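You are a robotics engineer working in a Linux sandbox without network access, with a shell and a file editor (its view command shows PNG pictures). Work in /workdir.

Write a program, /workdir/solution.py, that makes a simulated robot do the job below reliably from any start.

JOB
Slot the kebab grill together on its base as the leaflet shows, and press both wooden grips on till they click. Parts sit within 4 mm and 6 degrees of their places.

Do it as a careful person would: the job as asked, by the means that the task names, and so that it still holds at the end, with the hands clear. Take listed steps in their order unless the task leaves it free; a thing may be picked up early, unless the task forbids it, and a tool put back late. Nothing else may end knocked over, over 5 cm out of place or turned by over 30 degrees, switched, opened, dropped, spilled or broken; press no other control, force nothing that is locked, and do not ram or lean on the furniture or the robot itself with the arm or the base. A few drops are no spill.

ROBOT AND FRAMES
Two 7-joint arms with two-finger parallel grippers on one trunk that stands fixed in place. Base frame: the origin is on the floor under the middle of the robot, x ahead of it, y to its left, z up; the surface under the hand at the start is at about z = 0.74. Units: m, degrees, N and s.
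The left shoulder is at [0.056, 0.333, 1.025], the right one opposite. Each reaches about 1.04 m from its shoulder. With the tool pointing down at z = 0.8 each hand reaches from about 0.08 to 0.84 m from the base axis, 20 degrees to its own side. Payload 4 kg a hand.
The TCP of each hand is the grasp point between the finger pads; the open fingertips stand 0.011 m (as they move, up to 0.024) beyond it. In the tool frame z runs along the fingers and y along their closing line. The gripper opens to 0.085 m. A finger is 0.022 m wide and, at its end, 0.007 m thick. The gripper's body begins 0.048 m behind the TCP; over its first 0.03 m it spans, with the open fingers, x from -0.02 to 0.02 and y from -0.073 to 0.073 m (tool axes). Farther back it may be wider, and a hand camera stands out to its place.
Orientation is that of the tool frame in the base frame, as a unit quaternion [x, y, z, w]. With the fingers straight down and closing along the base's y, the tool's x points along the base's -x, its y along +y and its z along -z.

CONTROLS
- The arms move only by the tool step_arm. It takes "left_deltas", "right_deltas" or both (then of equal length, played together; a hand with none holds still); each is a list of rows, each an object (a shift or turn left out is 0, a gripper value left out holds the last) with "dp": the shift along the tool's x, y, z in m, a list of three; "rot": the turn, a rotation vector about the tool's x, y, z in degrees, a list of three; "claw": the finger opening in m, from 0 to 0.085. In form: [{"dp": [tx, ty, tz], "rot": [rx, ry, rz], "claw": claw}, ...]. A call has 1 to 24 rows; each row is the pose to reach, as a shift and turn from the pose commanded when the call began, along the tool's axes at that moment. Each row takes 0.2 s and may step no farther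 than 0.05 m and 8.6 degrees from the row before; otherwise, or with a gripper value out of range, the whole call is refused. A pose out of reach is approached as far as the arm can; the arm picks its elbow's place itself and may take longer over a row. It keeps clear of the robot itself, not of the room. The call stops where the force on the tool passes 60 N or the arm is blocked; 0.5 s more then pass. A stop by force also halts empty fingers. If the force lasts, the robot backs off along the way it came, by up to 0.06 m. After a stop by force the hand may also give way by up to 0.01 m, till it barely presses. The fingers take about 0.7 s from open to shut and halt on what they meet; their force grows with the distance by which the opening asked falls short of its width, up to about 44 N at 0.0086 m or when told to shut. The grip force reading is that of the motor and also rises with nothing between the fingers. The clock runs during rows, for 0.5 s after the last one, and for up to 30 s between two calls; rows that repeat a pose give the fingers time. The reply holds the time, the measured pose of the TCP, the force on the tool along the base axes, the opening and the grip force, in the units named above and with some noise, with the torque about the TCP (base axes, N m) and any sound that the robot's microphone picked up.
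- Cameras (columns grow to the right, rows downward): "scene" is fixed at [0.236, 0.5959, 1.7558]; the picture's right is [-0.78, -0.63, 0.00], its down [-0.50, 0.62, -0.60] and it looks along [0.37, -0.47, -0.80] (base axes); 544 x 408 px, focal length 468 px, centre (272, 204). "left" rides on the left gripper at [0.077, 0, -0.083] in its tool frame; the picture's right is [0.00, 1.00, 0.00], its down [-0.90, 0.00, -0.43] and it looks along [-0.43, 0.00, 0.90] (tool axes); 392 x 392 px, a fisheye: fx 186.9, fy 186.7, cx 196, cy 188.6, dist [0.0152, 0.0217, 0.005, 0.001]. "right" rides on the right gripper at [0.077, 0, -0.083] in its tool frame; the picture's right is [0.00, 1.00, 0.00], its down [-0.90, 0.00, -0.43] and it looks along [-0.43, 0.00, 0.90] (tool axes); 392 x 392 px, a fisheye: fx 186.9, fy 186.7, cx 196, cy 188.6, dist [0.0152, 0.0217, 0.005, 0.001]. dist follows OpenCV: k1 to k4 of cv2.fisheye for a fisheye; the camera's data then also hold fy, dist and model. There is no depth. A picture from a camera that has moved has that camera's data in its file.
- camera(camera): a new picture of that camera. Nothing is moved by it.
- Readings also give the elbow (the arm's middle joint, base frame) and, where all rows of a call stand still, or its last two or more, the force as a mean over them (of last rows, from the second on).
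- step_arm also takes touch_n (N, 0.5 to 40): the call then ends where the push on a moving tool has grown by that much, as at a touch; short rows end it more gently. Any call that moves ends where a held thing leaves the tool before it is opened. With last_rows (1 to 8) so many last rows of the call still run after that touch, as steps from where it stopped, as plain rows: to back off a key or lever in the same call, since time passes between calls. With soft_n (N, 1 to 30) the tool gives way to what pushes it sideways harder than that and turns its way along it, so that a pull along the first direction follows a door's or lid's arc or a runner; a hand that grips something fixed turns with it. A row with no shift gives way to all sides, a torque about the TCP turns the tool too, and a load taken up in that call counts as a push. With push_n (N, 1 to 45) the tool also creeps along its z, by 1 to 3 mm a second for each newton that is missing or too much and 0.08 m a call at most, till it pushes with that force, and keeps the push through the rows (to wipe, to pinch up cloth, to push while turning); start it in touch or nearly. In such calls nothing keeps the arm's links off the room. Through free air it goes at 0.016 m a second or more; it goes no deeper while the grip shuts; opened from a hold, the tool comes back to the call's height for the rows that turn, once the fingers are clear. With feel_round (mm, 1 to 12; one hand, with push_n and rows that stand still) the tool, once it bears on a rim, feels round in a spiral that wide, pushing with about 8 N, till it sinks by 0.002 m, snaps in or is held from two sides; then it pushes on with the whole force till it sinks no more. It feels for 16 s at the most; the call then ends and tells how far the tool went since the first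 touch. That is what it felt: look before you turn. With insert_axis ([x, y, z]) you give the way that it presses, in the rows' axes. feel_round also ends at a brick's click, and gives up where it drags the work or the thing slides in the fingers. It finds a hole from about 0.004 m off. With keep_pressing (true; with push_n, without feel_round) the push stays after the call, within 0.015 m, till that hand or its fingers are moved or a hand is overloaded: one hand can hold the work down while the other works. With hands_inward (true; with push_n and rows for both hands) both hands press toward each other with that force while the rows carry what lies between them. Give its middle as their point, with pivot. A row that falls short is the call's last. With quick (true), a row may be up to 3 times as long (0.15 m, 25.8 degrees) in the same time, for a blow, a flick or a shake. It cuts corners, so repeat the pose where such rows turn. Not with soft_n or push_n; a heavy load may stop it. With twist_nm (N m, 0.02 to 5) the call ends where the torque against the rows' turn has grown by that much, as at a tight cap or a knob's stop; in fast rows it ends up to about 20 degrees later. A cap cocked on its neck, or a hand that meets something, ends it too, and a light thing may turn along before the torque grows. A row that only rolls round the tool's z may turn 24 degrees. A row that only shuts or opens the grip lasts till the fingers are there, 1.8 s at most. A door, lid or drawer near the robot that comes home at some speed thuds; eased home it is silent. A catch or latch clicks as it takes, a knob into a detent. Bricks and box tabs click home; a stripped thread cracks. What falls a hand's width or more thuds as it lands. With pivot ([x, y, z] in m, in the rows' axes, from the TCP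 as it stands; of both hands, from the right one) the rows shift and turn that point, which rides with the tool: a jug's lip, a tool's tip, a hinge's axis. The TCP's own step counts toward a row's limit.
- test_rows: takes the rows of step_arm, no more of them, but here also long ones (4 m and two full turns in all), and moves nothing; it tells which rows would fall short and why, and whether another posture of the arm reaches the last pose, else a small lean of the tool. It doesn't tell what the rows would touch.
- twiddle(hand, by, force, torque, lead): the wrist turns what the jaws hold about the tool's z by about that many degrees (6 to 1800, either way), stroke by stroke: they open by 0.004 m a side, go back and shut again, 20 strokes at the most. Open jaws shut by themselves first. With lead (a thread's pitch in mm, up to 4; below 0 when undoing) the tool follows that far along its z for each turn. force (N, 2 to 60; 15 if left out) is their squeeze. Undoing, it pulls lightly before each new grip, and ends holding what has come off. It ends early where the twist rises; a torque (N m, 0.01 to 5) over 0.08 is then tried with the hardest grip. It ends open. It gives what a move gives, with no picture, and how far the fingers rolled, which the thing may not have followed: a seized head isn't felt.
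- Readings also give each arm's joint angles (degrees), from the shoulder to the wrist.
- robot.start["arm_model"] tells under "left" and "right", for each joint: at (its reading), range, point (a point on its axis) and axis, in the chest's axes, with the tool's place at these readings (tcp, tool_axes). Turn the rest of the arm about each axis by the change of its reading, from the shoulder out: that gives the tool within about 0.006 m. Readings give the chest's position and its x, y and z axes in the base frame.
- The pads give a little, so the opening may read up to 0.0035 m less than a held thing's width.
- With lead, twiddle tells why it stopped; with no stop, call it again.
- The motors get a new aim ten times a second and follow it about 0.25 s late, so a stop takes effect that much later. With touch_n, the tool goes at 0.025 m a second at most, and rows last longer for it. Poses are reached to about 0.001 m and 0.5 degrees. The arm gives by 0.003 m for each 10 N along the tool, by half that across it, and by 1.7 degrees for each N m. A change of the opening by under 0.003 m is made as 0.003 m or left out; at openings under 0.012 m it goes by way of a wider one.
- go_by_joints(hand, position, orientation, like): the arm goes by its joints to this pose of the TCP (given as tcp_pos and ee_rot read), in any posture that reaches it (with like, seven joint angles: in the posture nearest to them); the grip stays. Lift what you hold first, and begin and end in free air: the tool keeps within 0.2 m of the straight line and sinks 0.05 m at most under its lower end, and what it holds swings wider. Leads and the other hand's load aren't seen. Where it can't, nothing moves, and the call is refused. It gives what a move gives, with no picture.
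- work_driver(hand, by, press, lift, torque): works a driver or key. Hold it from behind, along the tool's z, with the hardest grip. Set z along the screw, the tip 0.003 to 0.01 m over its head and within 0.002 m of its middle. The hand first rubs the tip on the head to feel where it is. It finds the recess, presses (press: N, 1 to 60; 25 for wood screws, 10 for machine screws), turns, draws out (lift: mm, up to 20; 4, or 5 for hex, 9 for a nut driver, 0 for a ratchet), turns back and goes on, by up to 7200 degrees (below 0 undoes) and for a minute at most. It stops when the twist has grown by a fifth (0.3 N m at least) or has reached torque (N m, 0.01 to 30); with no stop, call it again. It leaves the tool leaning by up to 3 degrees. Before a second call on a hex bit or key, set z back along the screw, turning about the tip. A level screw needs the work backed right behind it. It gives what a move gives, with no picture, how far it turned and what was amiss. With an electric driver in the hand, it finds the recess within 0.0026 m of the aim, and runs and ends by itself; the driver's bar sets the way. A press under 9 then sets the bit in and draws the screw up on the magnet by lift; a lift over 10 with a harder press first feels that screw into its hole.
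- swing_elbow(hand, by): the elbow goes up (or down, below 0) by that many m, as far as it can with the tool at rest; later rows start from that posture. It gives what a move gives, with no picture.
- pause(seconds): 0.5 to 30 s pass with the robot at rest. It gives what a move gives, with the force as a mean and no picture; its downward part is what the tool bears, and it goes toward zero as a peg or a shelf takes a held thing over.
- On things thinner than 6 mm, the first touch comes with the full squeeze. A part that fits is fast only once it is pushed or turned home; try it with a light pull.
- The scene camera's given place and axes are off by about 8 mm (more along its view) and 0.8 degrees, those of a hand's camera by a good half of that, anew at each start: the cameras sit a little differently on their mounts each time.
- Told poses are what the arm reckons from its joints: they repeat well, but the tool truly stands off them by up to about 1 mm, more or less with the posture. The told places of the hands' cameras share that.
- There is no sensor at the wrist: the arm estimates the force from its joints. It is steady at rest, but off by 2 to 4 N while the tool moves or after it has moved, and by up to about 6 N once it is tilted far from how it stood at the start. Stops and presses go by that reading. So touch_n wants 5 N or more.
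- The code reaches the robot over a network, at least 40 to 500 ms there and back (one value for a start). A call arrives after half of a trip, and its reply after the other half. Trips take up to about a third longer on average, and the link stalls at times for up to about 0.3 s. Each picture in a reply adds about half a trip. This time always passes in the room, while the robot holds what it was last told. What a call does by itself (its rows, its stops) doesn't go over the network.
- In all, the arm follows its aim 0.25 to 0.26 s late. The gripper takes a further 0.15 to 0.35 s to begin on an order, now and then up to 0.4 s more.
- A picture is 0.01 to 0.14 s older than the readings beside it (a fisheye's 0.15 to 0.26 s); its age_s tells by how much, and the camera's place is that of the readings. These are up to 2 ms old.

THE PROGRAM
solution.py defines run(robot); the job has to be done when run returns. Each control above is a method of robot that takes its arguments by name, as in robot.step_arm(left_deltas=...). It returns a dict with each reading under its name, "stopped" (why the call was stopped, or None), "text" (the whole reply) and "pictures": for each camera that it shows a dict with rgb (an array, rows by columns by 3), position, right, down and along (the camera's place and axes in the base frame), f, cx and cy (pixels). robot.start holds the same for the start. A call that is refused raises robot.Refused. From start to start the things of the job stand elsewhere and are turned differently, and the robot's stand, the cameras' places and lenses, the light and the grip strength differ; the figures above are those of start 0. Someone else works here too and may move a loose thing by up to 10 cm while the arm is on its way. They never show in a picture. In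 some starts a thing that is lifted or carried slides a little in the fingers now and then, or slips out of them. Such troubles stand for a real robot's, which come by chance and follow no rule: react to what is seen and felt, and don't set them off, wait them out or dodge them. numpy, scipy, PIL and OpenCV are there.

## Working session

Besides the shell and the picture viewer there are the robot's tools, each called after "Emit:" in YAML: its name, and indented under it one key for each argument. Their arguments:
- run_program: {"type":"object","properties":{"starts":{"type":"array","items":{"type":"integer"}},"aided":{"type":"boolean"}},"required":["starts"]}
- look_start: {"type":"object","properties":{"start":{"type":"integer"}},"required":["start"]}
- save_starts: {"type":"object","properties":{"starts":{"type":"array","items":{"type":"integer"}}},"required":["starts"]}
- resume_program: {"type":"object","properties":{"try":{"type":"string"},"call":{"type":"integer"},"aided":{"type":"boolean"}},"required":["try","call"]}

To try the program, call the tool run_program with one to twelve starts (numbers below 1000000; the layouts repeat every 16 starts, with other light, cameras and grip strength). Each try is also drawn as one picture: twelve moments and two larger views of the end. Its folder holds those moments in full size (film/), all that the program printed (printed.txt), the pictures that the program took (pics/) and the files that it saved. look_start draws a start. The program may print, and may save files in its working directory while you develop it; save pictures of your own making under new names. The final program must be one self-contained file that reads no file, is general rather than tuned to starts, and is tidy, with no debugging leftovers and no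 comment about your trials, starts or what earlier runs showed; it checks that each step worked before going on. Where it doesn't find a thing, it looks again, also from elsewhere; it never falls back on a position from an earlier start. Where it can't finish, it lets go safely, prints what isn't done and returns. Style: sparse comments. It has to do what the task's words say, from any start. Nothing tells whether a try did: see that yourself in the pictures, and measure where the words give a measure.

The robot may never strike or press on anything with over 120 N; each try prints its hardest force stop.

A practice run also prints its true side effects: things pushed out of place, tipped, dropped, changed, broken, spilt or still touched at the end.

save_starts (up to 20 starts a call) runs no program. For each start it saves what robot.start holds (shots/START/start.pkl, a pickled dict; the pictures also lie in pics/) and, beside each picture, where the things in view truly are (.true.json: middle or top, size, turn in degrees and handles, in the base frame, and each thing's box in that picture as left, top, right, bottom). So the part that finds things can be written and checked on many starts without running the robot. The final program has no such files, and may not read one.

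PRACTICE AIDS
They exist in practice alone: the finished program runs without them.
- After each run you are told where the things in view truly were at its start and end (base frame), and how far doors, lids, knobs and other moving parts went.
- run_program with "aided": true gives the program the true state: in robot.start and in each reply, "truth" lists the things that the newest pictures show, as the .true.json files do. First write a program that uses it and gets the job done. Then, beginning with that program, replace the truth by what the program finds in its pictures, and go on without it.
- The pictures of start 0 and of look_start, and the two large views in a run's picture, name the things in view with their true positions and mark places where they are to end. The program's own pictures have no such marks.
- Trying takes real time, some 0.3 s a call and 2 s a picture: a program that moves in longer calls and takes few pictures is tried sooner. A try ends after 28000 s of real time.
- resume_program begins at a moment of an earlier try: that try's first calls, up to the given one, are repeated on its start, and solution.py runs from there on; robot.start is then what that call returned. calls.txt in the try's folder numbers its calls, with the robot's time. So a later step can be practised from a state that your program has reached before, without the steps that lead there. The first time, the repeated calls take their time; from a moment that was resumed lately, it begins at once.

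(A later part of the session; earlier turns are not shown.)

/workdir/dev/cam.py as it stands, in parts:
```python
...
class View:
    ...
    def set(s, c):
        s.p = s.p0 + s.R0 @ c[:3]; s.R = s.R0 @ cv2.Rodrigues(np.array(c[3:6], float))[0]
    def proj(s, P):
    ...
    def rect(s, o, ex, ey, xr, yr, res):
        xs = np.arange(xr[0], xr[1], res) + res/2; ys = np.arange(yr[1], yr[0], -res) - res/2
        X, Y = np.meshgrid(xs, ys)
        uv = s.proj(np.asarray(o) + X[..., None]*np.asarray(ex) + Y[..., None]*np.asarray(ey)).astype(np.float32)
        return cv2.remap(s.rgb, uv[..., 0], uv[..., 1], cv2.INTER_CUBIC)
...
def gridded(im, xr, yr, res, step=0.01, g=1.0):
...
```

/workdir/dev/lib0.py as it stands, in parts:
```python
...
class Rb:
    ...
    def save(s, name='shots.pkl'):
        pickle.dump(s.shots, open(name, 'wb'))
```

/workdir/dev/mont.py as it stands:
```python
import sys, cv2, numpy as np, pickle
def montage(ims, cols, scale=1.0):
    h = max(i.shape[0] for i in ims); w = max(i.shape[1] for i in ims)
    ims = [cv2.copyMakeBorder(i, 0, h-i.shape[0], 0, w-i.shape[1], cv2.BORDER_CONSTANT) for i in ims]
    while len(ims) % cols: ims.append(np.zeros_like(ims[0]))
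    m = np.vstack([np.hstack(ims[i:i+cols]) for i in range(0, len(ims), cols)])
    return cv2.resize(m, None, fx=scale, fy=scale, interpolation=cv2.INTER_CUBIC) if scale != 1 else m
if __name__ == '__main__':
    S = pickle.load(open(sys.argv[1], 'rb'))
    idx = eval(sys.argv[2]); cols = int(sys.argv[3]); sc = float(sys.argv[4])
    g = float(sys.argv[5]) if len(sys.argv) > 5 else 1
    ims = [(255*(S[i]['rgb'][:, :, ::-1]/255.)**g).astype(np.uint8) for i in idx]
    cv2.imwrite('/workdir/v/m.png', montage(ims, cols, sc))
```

View /workdir/v/m.png

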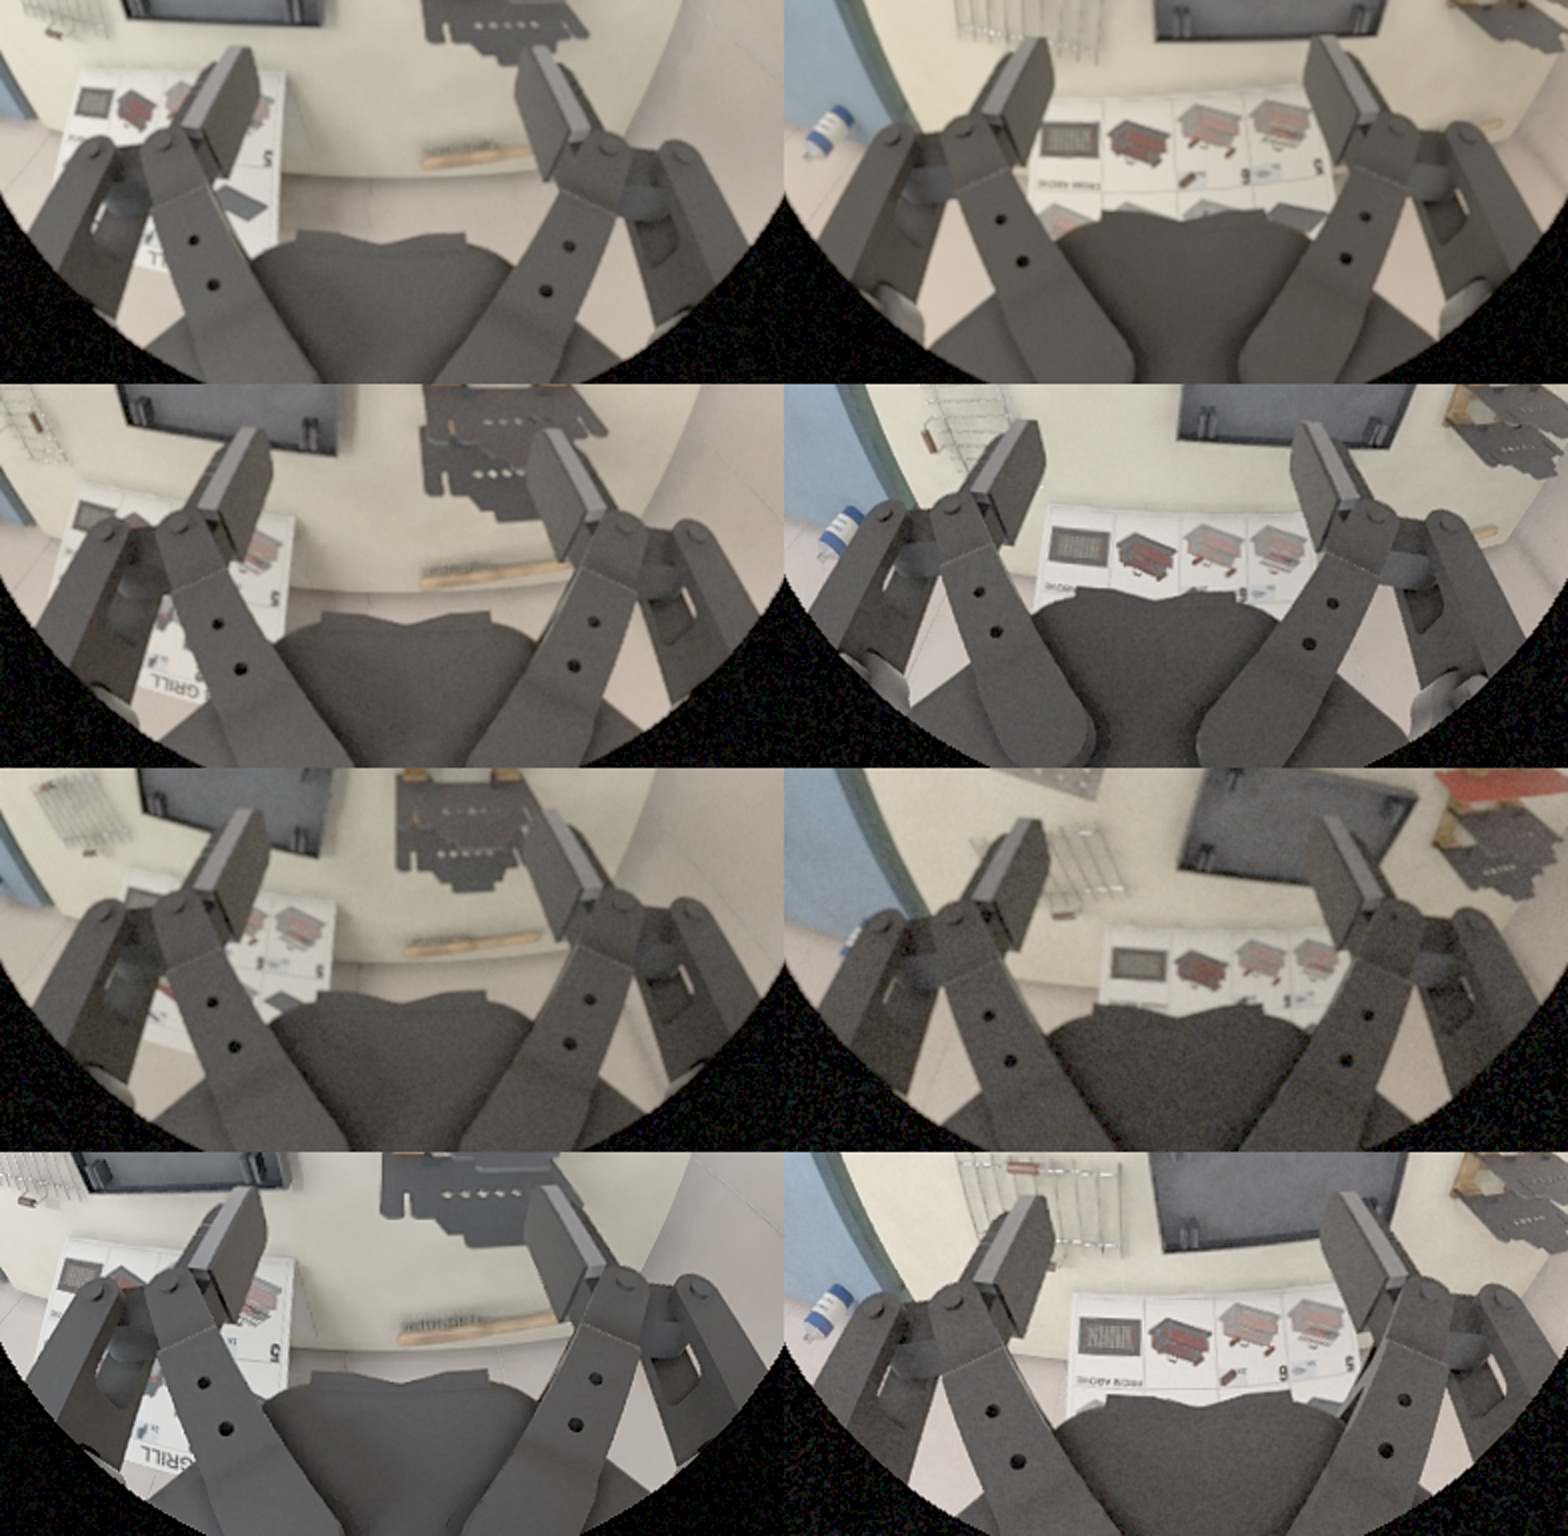

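```bash
cd /workdir; python3 - <<'EOF'
import pickle, cv2, numpy as np, sys
sys.path.insert(0,'/workdir/dev')
from cam import *
np.set_printoptions(suppress=True, linewidth=200)
S=pickle.load(open('runs/003_start14/shots.pkl','rb'))
Rn=Rot.from_matrix(np.array([[0, 1, 0], [-0.9026, 0, -0.4305], [-0.4305, 0, 0.9026]]).T).as_matrix()
for d in S[::2]:
    v=View(d); R=d['R']
    print(d['cam'],(R.T@(v.p-d['tcp'])*1000).round(2), Rot.from_matrix(Rn.T@R.T@v.R).as_rotvec(degrees=True).round(2), d['gap'], d['age_s'])
EOF
```

```text
left [ 77.6   -0.14 -82.9 ] [-0.04 -0.11 -0.06] 0.0852 0.184
left [ 77.4   -0.26 -83.07] [-0.09 -0.04 -0.03] 0.0852 0.2
left [ 77.25   4.02 -83.69] [-0.13  0.38  0.74] 0.0852 0.193
left [ 77.38  -0.22 -83.52] [-0.01 -0.06 -0.04] 0.0852 0.208
left [ 77.51   0.25 -82.71] [-0.11 -0.12 -0.03] 0.0852 0.19
left [ 77.52   0.81 -83.05] [ 0.08 -0.04  0.03] 0.0852 0.194
right [ 77.    -0.66 -83.24] [-0.05 -0.06  0.01] 0.0852 0.219
right [ 77.    -0.83 -83.44] [ 0.02 -0.14  0.01] 0.0852 0.206
right [ 77.38  -0.37 -83.28] [-0.01 -0.15 -0.04] 0.0852 0.209
right [ 77.38  -1.06 -82.96] [-0.14 -0.07 -0.02] 0.0852 0.212
right [ 77.01  -0.54 -83.17] [-0.04 -0.01  0.07] 0.0852 0.202
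right [ 75.78  -0.05 -82.98] [-0.01 -0.01  0.12] 0.0852 0.222
right [ 77.38   0.03 -83.16] [ 0.03 -0.14 -0.03] 0.0852 0.206
right [ 76.9   -0.53 -83.34] [ 0.03 -0.09  0.03] 0.0852 0.219
right [ 76.95  -0.71 -83.32] [-0.08  0.   -0.05] 0.0852 0.216
right [ 76.93  -0.6  -83.09] [-0.16 -0.03  0.01] 0.0852 0.218
right [ 76.75  -0.7  -83.08] [-0.1  -0.06 -0.06] 0.0852 0.218
```

```bash
cd /workdir; cat > dev/fit0.py <<'EOF'
import numpy as np, cv2
from scipy.optimize import least_squares
from scipy.ndimage import map_coordinates
from cam import *
def prism(poly, t0, t1, axis):
    """poly (n,2) extruded along axis from t0 to t1; returns list of faces (arrays k,3)"""
    poly = np.asarray(poly, float)
    def lift(p, t): return np.insert(p, axis, t, axis=1)
    a, b = lift(poly, t0), lift(poly, t1)
    area = np.sum(poly[:, 0]*np.roll(poly[:, 1], -1) - poly[:, 1]*np.roll(poly[:, 0], -1))
    sgn = np.sign(area)*(1 if axis != 1 else -1)
    n = len(poly); e = np.zeros(3); e[axis] = 1
    faces = [(a, -e), (b, e)]; edges = []; ns = []
    for i in range(n):
        j = (i+1) % n
        nn = np.cross(a[j]-a[i], e)*sgn; nn /= np.linalg.norm(nn)+1e-15; ns.append(nn)
        faces.append((np.array([a[i], a[j], b[j], b[i]]), nn))
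    for i in range(n):
        j = (i+1) % n
        edges += [(a[i], a[j], -e, ns[i]), (b[i], b[j], e, ns[i]), (a[i], b[i], ns[i-1], ns[i])]
    return faces, edges
def box(x0, x1, y0, y1, z0, z1): return prism([(x0, y0), (x1, y0), (x1, y1), (x0, y1)], z0, z1, 2)
def join(*ms): return sum([m[0] for m in ms], []), sum([m[1] for m in ms], [])
def xf(m, R, t):
    return [(f@R.T+t, R@n) for f, n in m[0]], [(R@a+t, R@b+t, R@n1, R@n2) for a, b, n1, n2 in m[1]]
def rz(deg): return Rot.from_euler('z', deg, degrees=True).as_matrix()
def hidden(c, P, faces, eps=0.0006):
    D = P-c; L = np.linalg.norm(D, axis=1); out = np.zeros(len(P), bool)
    for f, n in faces:
        h = (f[0]-c)@n
        if h >= 0: continue
        dn = D@n
        with np.errstate(divide='ignore', invalid='ignore'): t = h/dn
        k = np.nonzero((dn < 0) & (t*L < L-eps) & ~out)[0]
        if not len(k): continue
        ax = [i for i in range(3) if i != np.argmax(abs(n))]
        q = (c+t[k, None]*D[k])[:, ax]; a = f[:, ax]; b = np.roll(a, -1, 0)
        with np.errstate(divide='ignore', invalid='ignore'):
            cr = ((a[:, 1] > q[:, 1:]) != (b[:, 1] > q[:, 1:])) & (q[:, :1] < (b[:, 0]-a[:, 0])*(q[:, 1:]-a[:, 1])/(b[:, 1]-a[:, 1])+a[:, 0])
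        out[k] = cr.sum(1) % 2 == 1
    return out
def samples(v, m, occ, spacing=3.0, crease=False):
    A, B, N1, N2 = [np.array(x) for x in zip(*m[1])]
    M = (A+B)/2 - v.p
    f1, f2 = (M*N1).sum(1) < 0, (M*N2).sum(1) < 0
    ok = (f1 | f2) if crease else (f1 != f2)
    ln = np.linalg.norm(v.proj(A)-v.proj(B), axis=1)
    idx, ts = [], []
    for i in np.nonzero(ok)[0]:
        n = int(min(ln[i], 400)/spacing+0.3)
        idx += [i]*n; ts += list((np.arange(n)+0.5)/max(n, 1))
    idx = np.array(idx, int); ts = np.array(ts)
    P = A[idx]+ts[:, None]*(B-A)[idx]
    vis = ~hidden(v.p, P, occ)
    idx, ts, P = idx[vis], ts[vis], P[vis]
    uv = v.proj(P); T = (B-A)[idx]; T /= np.linalg.norm(T, axis=1, keepdims=True)
    d = v.proj(P+1e-4*T)-uv; d /= np.linalg.norm(d, axis=1, keepdims=True)+1e-15
    nrm = np.stack([-d[:, 1], d[:, 0]], 1)
    o = v.proj(P+1e-4*(N1+N2)[idx])-uv
    nrm *= np.sign((o*nrm).sum(1))[:, None]
    return idx, ts, uv, nrm, (f1 != f2)[idx]
def gripper_mask():
    m = np.zeros((392, 392), np.uint8)
    L = np.array([(0, 305), (42, 257), (85, 245), (105, 208), (140, 208), (148, 245), (128, 305), (135, 305), (196, 300), (196, 392), (0, 392)])
    cv2.fillPoly(m, [L, np.array([(392-x, y) for x, y in L])], 1)
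    yy, xx = np.mgrid[:392, :392]
    m[np.hypot(xx-196, yy-188.6) > 205] = 1
    m[:4] = m[-4:] = 1; m[:, :4] = m[:, -4:] = 1
    return m > 0
GM = gripper_mask()
def search(v, uv, nrm, r, pol=0):
    if not hasattr(v, 'f'): v.f = cv2.GaussianBlur(v.rgb.astype(np.float32), (0, 0), 0.6)
    s = np.arange(-r-1, r+1.01, 0.25)
    tg = np.stack([-nrm[:, 1], nrm[:, 0]], 1)
    pr = 0
    for o in (-1, 0, 1):
        q = (uv[:, None]+s[None, :, None]*nrm[:, None]+o*tg[:, None]).astype(np.float32)
        pr = pr + cv2.remap(v.f, q[..., 0], q[..., 1], cv2.INTER_CUBIC)/3
    g = pr[:, 4:]-pr[:, :-4]; s = s[2:-2]
    g = np.linalg.norm(g, axis=2)/1.73*(1 if pol == 0 else np.sign(g.sum(2))*pol > 0)
    k = np.argmax(g*np.exp(-0.5*(s/r)**2), 1); i = np.arange(len(k))
    for _ in range(3):
        k = np.clip(k, 1, len(s)-2); k = k + (g[i, k+1] > g[i, k]) - (g[i, k-1] > g[i, k])
    ok = (k > 0) & (k < len(s)-1); k = np.clip(k, 1, len(s)-2)
    a, b, c = g[i, k-1], g[i, k], g[i, k+1]
    off = s[k]+0.25*np.clip(0.5*(a-c)/np.minimum(a-2*b+c, -1e-6), -1, 1)
    return off, b*ok
def fit(views, build, x0, sig, rs=(10, 6, 4, 2, 2), thr=6, pol=0, crease=False, camidx=None, verbose=True):
    """build(x)->(model, occluder faces). camera correction = x[camidx[cam]]"""
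    x = np.array(x0, float); sig = np.array(sig, float); x0 = x.copy()
    def setcam(x):
        for v in views:
            if camidx: v.set(x[camidx[v.d['cam']]])
    for r in rs:
        setcam(x); m, occ = build(x); obs = []
        for v in views:
            idx, ts, uv, nrm, sil = samples(v, m, occ, crease=crease)
            u = np.clip(np.round(uv).astype(int), 0, 391); ok = ~GM[u[:, 1], u[:, 0]]
            idx, ts, uv, nrm = idx[ok], ts[ok], uv[ok], nrm[ok]
            if not len(idx): obs.append(None); continue
            off, g = search(v, uv, nrm, r, pol); ok = g > thr
            obs.append((idx[ok], ts[ok], (uv+off[:, None]*nrm)[ok], nrm[ok], np.minimum(g[ok]/20, 1)))
        sc = max(r/6, 0.3)
        def raw(x):
            setcam(x); m, _ = build(x); A = np.array([e[0] for e in m[1]]); B = np.array([e[1] for e in m[1]])
            return [((v.proj(A[o[0]]+o[1][:, None]*(B-A)[o[0]])-o[2])*o[3]).sum(1) for v, o in zip(views, obs) if o is not None]
        W = np.concatenate([o[4] for o in obs if o is not None])
        for it in range(4):
            e = np.concatenate(raw(x))
            J = np.stack([(np.concatenate(raw(x+np.eye(len(x))[i]*sig[i]*0.01))-e)/0.01 for i in range(len(x))], 1)
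            w = W/(1+(e/sc)**2)/0.5**2
            H = J.T@(J*w[:, None])+np.eye(len(x))
            x = x - sig*np.linalg.solve(H, J.T@(w*e)+(x-x0)/sig)
        if verbose and r == rs[-1]: print(r, len(e), 'med', [round(float(np.median(abs(q))), 2) for q in raw(x)])
    setcam(x)
    return x, sig*np.sqrt(np.diag(np.linalg.inv(H)))
def draw(v, m, occ, s=3, g=0.7, crease=True):
    im = cv2.resize((255*(v.rgb[:, :, ::-1]/255.)**g).astype(np.uint8), None, fx=s, fy=s, interpolation=cv2.INTER_CUBIC)
    idx, ts, uv, nrm, sil = samples(v, m, occ, 1.5, crease)
    for p, q in zip(uv, sil):
        u = np.round((p+0.5)*s-0.5).astype(int)
        if 0 <= u[0] < im.shape[1] and 0 <= u[1] < im.shape[0]: im[u[1], u[0]] = (0, 255, 0) if q else (255, 255, 0)
    return im
EOF
cat > dev/m1.py <<'EOF'
import pickle, sys
sys.path.insert(0,'/workdir/dev')
from fit0 import *
from mont import montage
np.set_printoptions(suppress=True, linewidth=200, precision=2)
S=pickle.load(open('/workdir/runs/003_start14/shots.pkl','rb'))
V=[View(S[i]) for i in [0,1,2,3,6,7,8,9,10,11]]
def build(x):
    ms=[]
    for k,X in enumerate((0.454,0.518)):
        ms.append(box(X-0.0015+x[6+k],X+0.0015+x[6+k],0.25+x[8+k],0.53+x[8+k],0.752,0.832))
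    m=join(*ms); return m,m[0]
x,s=fit(V,build,np.zeros(10),[0.005]*3+[0.01]*3+[0.001]*4,camidx={'left':slice(0,6)})
print(x*1000,s*1000)
np.save('/workdir/dev/l14.npy',x[:6])
res=0.0002
a=[gridded(V[i].rect([0.4525,0.39,0.752],[0,1,0],[0,0,1],(-0.15,0.15),(-0.015,0.085),res),(-0.15,0.15),(-0.015,0.085),res,g=0.7) for i in (2,3)]
a.append(np.hstack([gridded(V[i].rect([X,0.39,0.752],[0,1,0],[0,0,1],xr,(-0.01,0.155),res),xr,(-0.01,0.155),res,g=0.6) for i,X,xr in ((4,0.5805,(-0.09,0.09)),(0,0.5805,(-0.02,0.09)))]))
cv2.imwrite('/workdir/v/m.png',np.vstack([cv2.copyMakeBorder(i,0,0,0,1501-i.shape[1],cv2.BORDER_CONSTANT) for i in a]))
EOF
python3 dev/m1.py
```

```text
2 2340 med [0.18, 0.25, 0.18, 0.51, 0.32, 0.44, 0.25, 0.23, 0.23, 0.17]
2 2341 med [0.17, 0.25, 0.17, 0.51, 0.33, 0.43, 0.26, 0.23, 0.24, 0.18]
[-0.98  3.48  3.55  5.8  -1.71  1.64 -1.45 -1.62 -0.61 -0.6 ] [0.18 0.09 0.1  0.39 0.51 0.28 0.1  0.1  0.1  0.13]
```

View /workdir/v/m.png

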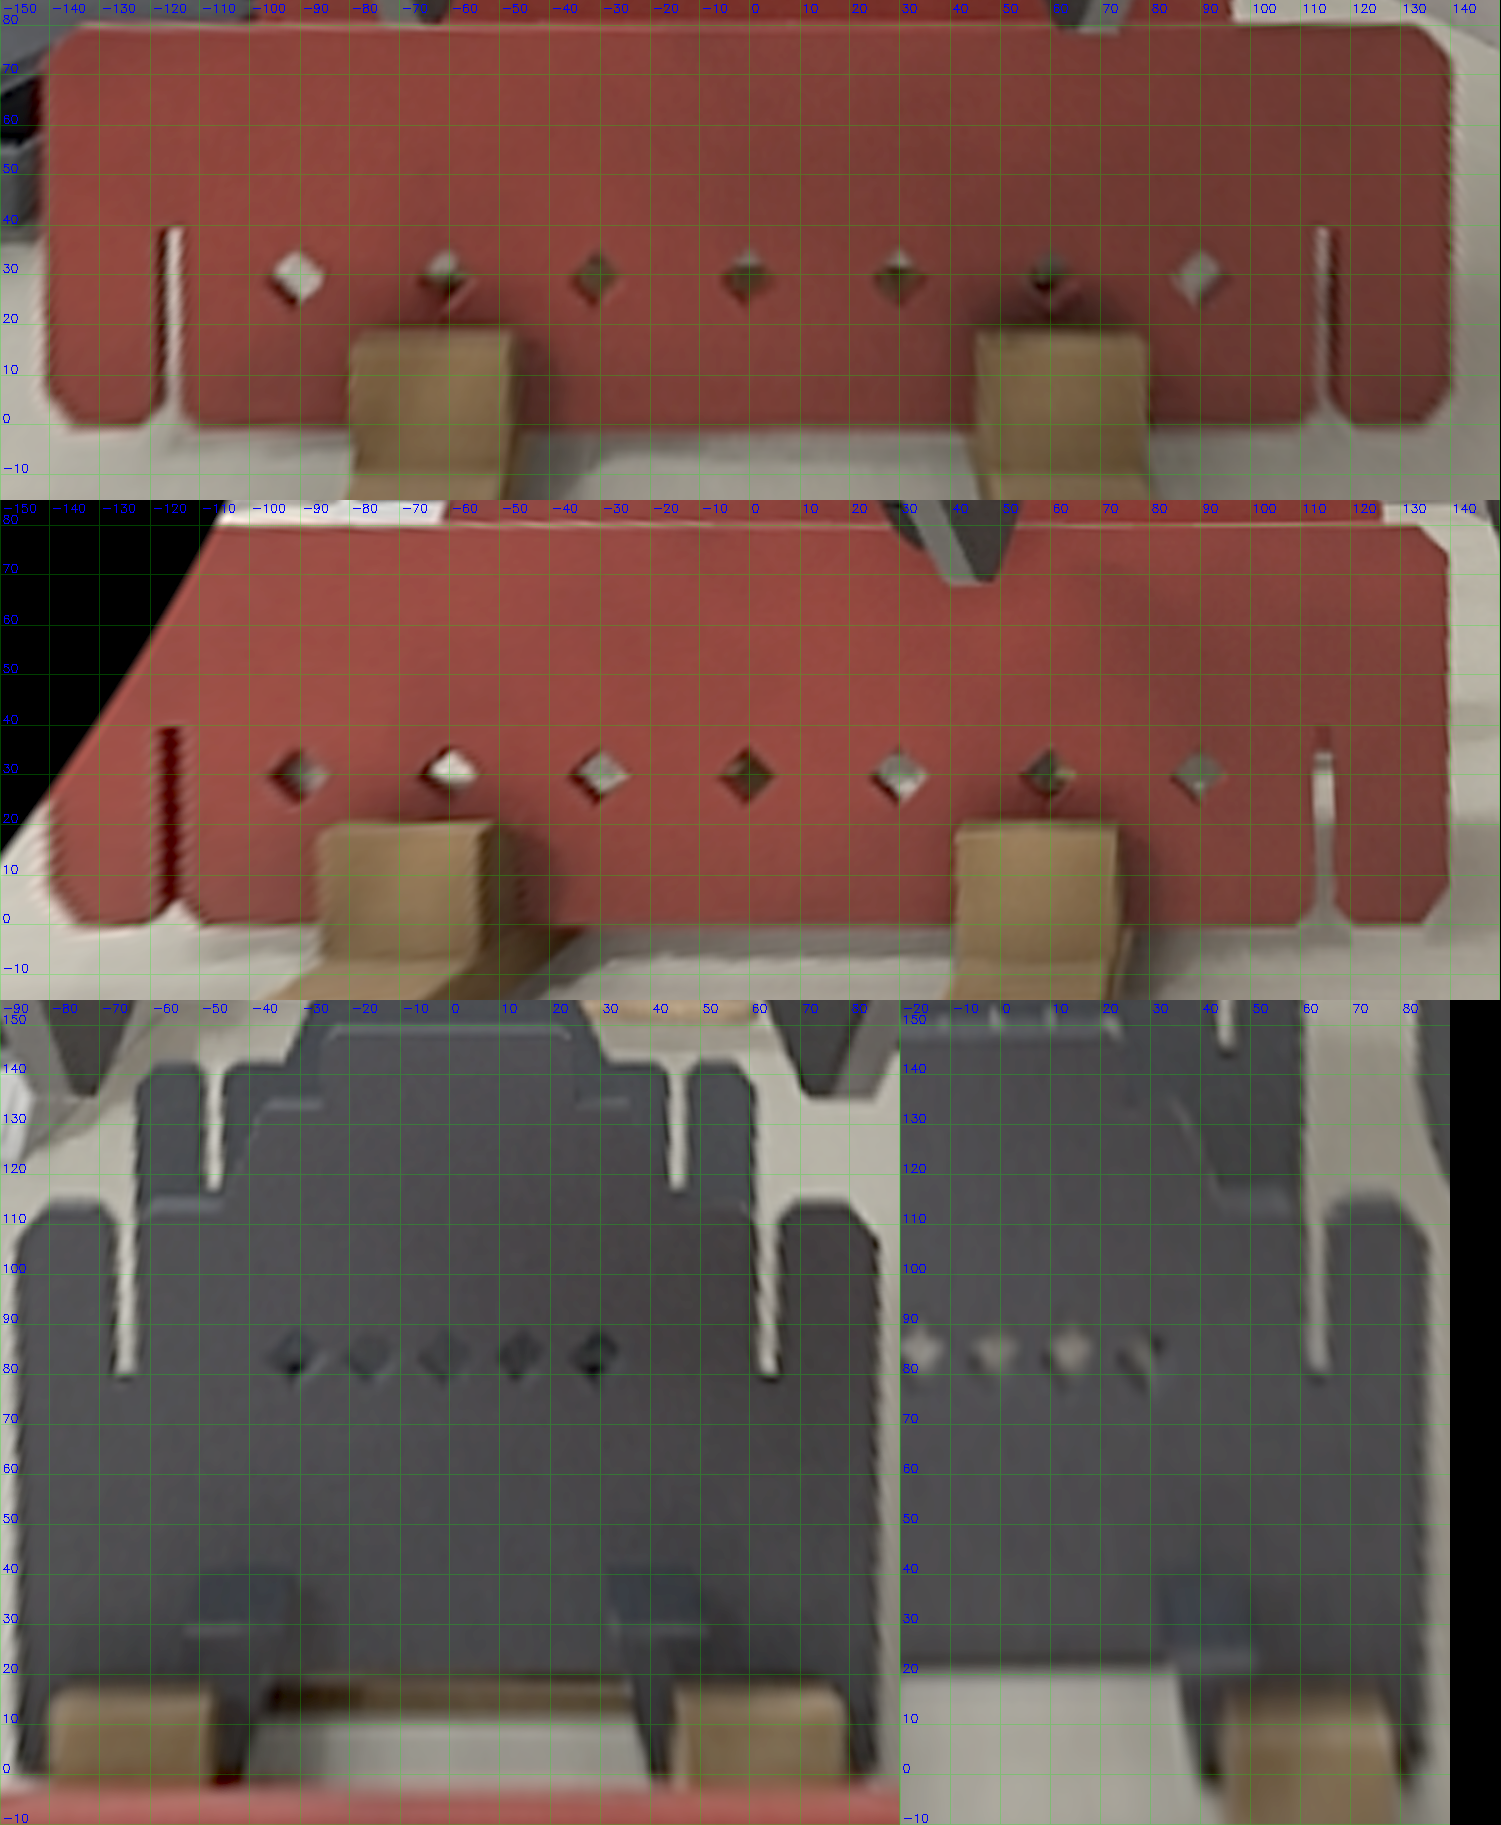

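```bash
cd /workdir; cat > dev/m2.py <<'EOF'
import pickle, sys
sys.path.insert(0,'/workdir/dev')
from fit0 import *
from mont import montage
np.set_printoptions(suppress=True, linewidth=200, precision=2)
S=pickle.load(open('/workdir/runs/003_start14/shots.pkl','rb'))
V=[View(S[i]) for i in range(12,34)]
def build(x):
    ms=[xf(box(-0.15,0.15,-0.09,0.09,0,0.02+x[9]),rz(-85+x[8]),[0.611+x[6],0.047+x[7],0.74]),
        xf(box(-0.111,0.111,-0.06,0.06,0,0.002),rz(-103+x[12]),[0.427+x[10],-0.275+x[11],0.74]),
        xf(box(-0.013,0.013,-0.038,0.038,0,0.022),rz(-152+x[15]),[0.449+x[13],-0.033+x[14],0.74]),
        xf(box(-0.013,0.013,-0.038,0.038,0,0.022),rz(-62+x[18]),[0.4+x[16],0.156+x[17],0.74])]
    m=join(*ms); return m,m[0]
x,s=fit(V,build,np.zeros(19),[0.005]*3+[0.01]*3+[0.001,0.001,0.5,0.004]+[0.001,0.001,0.5]*3,camidx={'right':slice(0,6)},pol=1,rs=(10,8,6,4,2,2))
print(x*1000,s*1000)
np.save('/workdir/dev/r14.npy',x)
m,occ=build(x)
cv2.imwrite('/workdir/v/m.png',montage([draw(V[i],m,occ,2) for i in (0,1,4,8)],2))
EOF
python3 dev/m2.py
```

```text
2 4017 med [0.39, 0.23, 0.39, 0.32, 0.83, 0.45, 0.19, 0.26, 0.6, 0.72, 0.65, 0.75, 1.15, 0.65, 0.43, 0.22, 0.31, 0.23, 1.06, 0.47, 1.4, 0.17]
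2 4014 med [0.39, 0.2, 0.39, 0.34, 0.86, 0.46, 0.19, 0.27, 0.6, 0.76, 0.64, 0.74, 1.12, 0.64, 0.41, 0.23, 0.3, 0.22, 1.06, 0.45, 1.41, 0.17]
[  -3.87    1.74    8.46   -0.34   -0.52   12.27   -0.07   -1.11 -279.22    8.85   -0.44   -0.95   25.34    1.11   -0.58 -633.46    0.91   -0.39  218.48] [  0.06   0.06   0.05   0.26   0.27   0.17   0.05   0.05  19.61   0.05   0.05   0.07  27.46   0.06   0.09 111.39   0.09   0.07 134.95]
```

View /workdir/v/m.png

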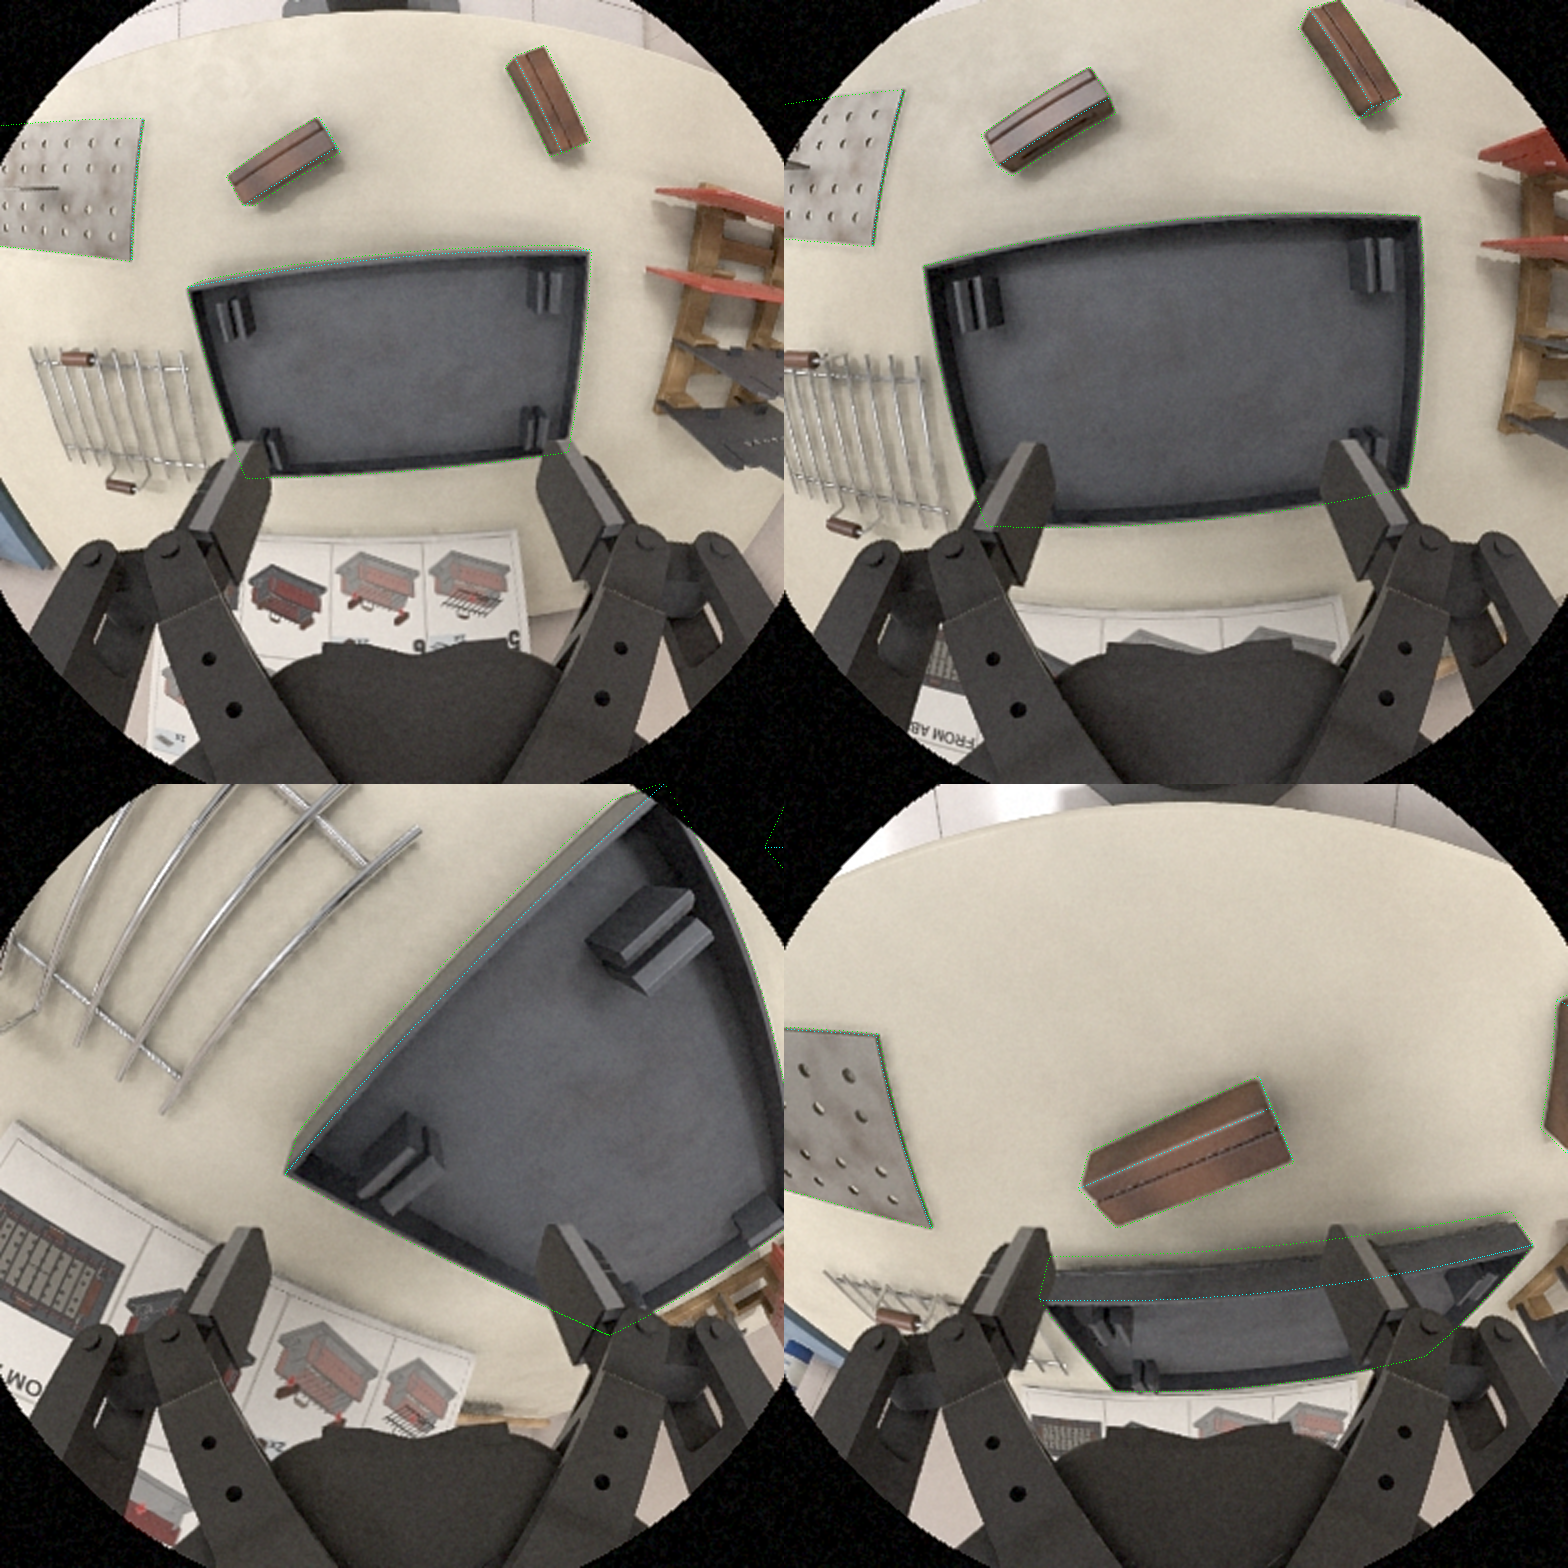

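```bash
cd /workdir; cat > dev/m3.py <<'EOF'
import pickle, sys
sys.path.insert(0,'/workdir/dev')
from fit0 import *
from mont import montage
np.set_printoptions(suppress=True, linewidth=200, precision=2)
S=pickle.load(open('/workdir/runs/003_start14/shots.pkl','rb'))
V=[View(S[i]) for i in range(12,34)]
P0=[v.p0.copy() for v in V]
def build(x):
    ms=[xf(box(-0.15,0.15,-0.09,0.09,0.005+x[19],0.029+x[9]),rz(-85+x[8]),[0.611+x[6],0.047+x[7],0.74]),
        xf(box(-0.111,0.111,-0.06,0.06,0,0.002+x[20]),rz(-103+x[12]),[0.427+x[10],-0.275+x[11],0.74]),
        xf(box(-0.013,0.013,-0.038,0.038,0,0.022),rz(-152+x[15]),[0.449+x[13],-0.033+x[14],0.74]),
        xf(box(-0.013,0.013,-0.038,0.038,0,0.022),rz(-62+x[18]),[0.4+x[16],0.156+x[17],0.74])]
    for i,v in enumerate(V):
        v.p0=P0[i]+x[21+3*i:24+3*i]; v.set(x[:6])
    m=join(*ms); return m,m[0]
x0=np.zeros(21+3*len(V)); x0[:6]=np.load('/workdir/dev/r14.npy')[:6]
x,s=fit(V,build,x0,[0.005]*3+[0.01]*3+[0.0005,0.0005,0.5,0.004]+[0.0005,0.0005,0.5]*3+[0.004,0.002]+[0.0005]*3*len(V),pol=1,rs=(4,3,2,2))
print(x[:21]*1000)
for i,v in enumerate(V): print(i,x[21+3*i:24+3*i]*1000, v.d['R']@(v.d['R'].T@(P0[i]-v.d['tcp'])*1000-[77,0,-83]))
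pickle.dump((x,[(v.p,v.R) for v in V]),open('/workdir/dev/r14.pkl','wb'))
EOF
time python3 dev/m3.py
```

```text
2 4105 med [0.16, 0.18, 0.09, 0.09, 0.19, 0.08, 0.07, 0.15, 0.35, 0.25, 0.2, 0.36, 0.29, 0.59, 0.29, 0.14, 0.13, 0.1, 0.15, 0.23, 0.2, 0.17]
2 4102 med [0.16, 0.18, 0.09, 0.1, 0.18, 0.08, 0.08, 0.15, 0.28, 0.24, 0.2, 0.35, 0.28, 0.53, 0.28, 0.13, 0.13, 0.1, 0.16, 0.22, 0.2, 0.18]
[  -3.76    1.71    7.15   -4.46   -1.56   11.24    0.75   -1.43 -226.48    1.24   -0.52   -1.32   76.9     0.64   -0.52 -331.04    0.01    0.49  475.82    1.44    1.19]
0 [-0.84  1.27  0.77] [-0.   -0.66  0.24]
1 [ 0.38  0.14 -0.  ] [-0.07 -0.75  0.46]
2 [0.64 0.18 0.45] [ 0.   -0.83  0.44]
3 [ 1.1  -0.21  0.72] [ 0.15 -0.72  0.08]
4 [0.99 0.06 0.48] [-0.05 -0.57  0.18]
5 [-0.07  0.32 -0.04] [-0.11 -0.94  0.19]
6 [ 0.63 -0.12 -0.03] [-0.15 -1.11 -0.09]
7 [1.03 0.12 0.09] [ 0.26 -0.77  0.21]
8 [-0.25 -0.33 -1.1 ] [-0.05 -0.53  0.17]
9 [-0.91 -0.51  0.95] [ 0.42 -0.8   0.02]
10 [-1.09 -0.07 -2.19] [ 0.16 -1.18  0.3 ]
11 [-1.08  0.41 -0.3 ] [-0.05 -0.6   0.26]
12 [-0.38  0.17  2.11] [-0.1  -0.4   0.06]
13 [-0.73  0.34 -1.45] [ 0.17 -0.68  0.07]
14 [-0.25  0.38 -0.55] [ 0.1  -0.53  0.34]
15 [-0.84  0.46 -0.3 ] [-0.16 -0.71  0.09]
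16 [ 0.31 -0.37 -0.8 ] [-0.09 -0.71  0.32]
17 [ 0.26 -0.65 -0.78] [ 0.01 -0.52  0.22]
18 [-0.68  0.68  0.66] [ 0.07 -0.6   0.09]
19 [ 0.26 -0.96  0.12] [-0.01 -0.52 -0.  ]
20 [-0.27  1.33  1.16] [ 0.19 -0.7   0.17]
21 [0.93 0.12 0.25] [ 0.31 -0.69  0.39]
real	0m4.300s
user	0m5.839s
sys	0m0.131s
```

```bash
cd /workdir; cat > dev/m4.py <<'EOF'
import pickle, sys
sys.path.insert(0,'/workdir/dev')
from fit0 import *
from mont import montage
S=pickle.load(open('/workdir/runs/003_start14/shots.pkl','rb'))
V=[View(S[i]) for i in range(12,34)]
x,PR=pickle.load(open('/workdir/dev/r14.pkl','rb'))
for v,(p,R) in zip(V,PR): v.p=p; v.R=R
Rb=rz(-85+x[8]); ob=np.array([0.611+x[6],0.047+x[7],0.74])
for i in (1,2,3,4,7): print(i,(Rb.T@(V[i].p-ob)).round(3))
res=0.00015
def r(i,o,R,z,xr,yr,g=0.5,ax=(0,1),res=res): return gridded(V[i].rect(o+z*R[:,3-sum(ax)],R[:,ax[0]],R[:,ax[1]],xr,yr,res),xr,yr,res,g=g)
a=[r(2,ob,Rb,0.036,(0.085,0.155),(0.03,0.1)),r(3,ob,Rb,0.036,(0.085,0.155),(0.03,0.1)),r(3,ob,Rb,0.030,(0.085,0.155),(0.03,0.1)),
   r(4,ob,Rb,0.036,(0.085,0.155),(0.03,0.1)),r(4,ob,Rb,0.045,(0.085,0.155),(-0.005,0.065),ax=(0,2)),r(7,ob,Rb,0.045,(-0.155,-0.085),(-0.005,0.065),ax=(0,2))]
Rg=rz(-62+x[18]); og=np.array([0.4+x[16],0.156+x[17],0.74])
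for i in (11,12,13): print(i,(Rg.T@(V[i].p-og)).round(3))
a2=[r(13,og,Rg,0.013,(-0.045,0.045),(-0.005,0.03),ax=(1,2),g=0.6,res=0.000125),r(13,og,Rg,0.022,(-0.045,0.045),(-0.018,0.018),ax=(1,0),g=0.8,res=0.000125)]
A=montage(a,3); B=montage(a2,2)
cv2.imwrite('/workdir/v/m.png',np.vstack([cv2.copyMakeBorder(i,0,0,0,1450-i.shape[1],cv2.BORDER_CONSTANT) for i in (A,B)]))
Rc=rz(-103+x[12]); oc=np.array([0.427+x[10],-0.275+x[11],0.74])
Rw=rz(-94); ow=np.array([0.663,-0.251,0.74])
for i in (18,19,20,21): print(i,(Rw.T@(V[i].p-ow)).round(3))
a=[r(14,oc,Rc,0.003,(-0.12,0.12),(-0.07,0.07),1,res=0.0003),r(16,oc,Rc,-0.0015,(-0.06,0.06),(-0.01,0.06),1,(0,2),res=0.00015),
   r(19,ow,Rw,0.006,(-0.12,0.12),(-0.1,0.1),1,res=0.0003),r(20,ow,Rw,0.006,(-0.12,0.12),(-0.1,0.1),1,res=0.0003),
   ]
b=[r(20,ow,Rw,-0.077,(-0.06,0.06),(-0.01,0.05),1,(0,2),res=0.00015),r(20,ow,Rw,0.077,(-0.06,0.06),(-0.01,0.05),1,(0,2),res=0.00015)]
cv2.imwrite('/workdir/v/m2.png',np.vstack([montage(a[:2],2),montage(a[2:],2),montage(b,2)]))
EOF
time python3 dev/m4.py
```

```text
1 [-0.001 -0.057  0.228]
2 [0.111 0.001 0.149]
3 [0.114 0.017 0.155]
4 [ 0.18  -0.01   0.136]
7 [-0.05  -0.011  0.136]
11 [-0.039 -0.082  0.122]
12 [ 0.074 -0.054  0.124]
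13 [-0.087  0.024  0.12 ]
18 [ 0.009 -0.08   0.196]
19 [ 0.007 -0.024  0.209]
20 [ 0.011 -0.131  0.134]
21 [ 0.103 -0.074  0.131]
real	0m1.221s
user	0m1.209s
sys	0m0.210s
```

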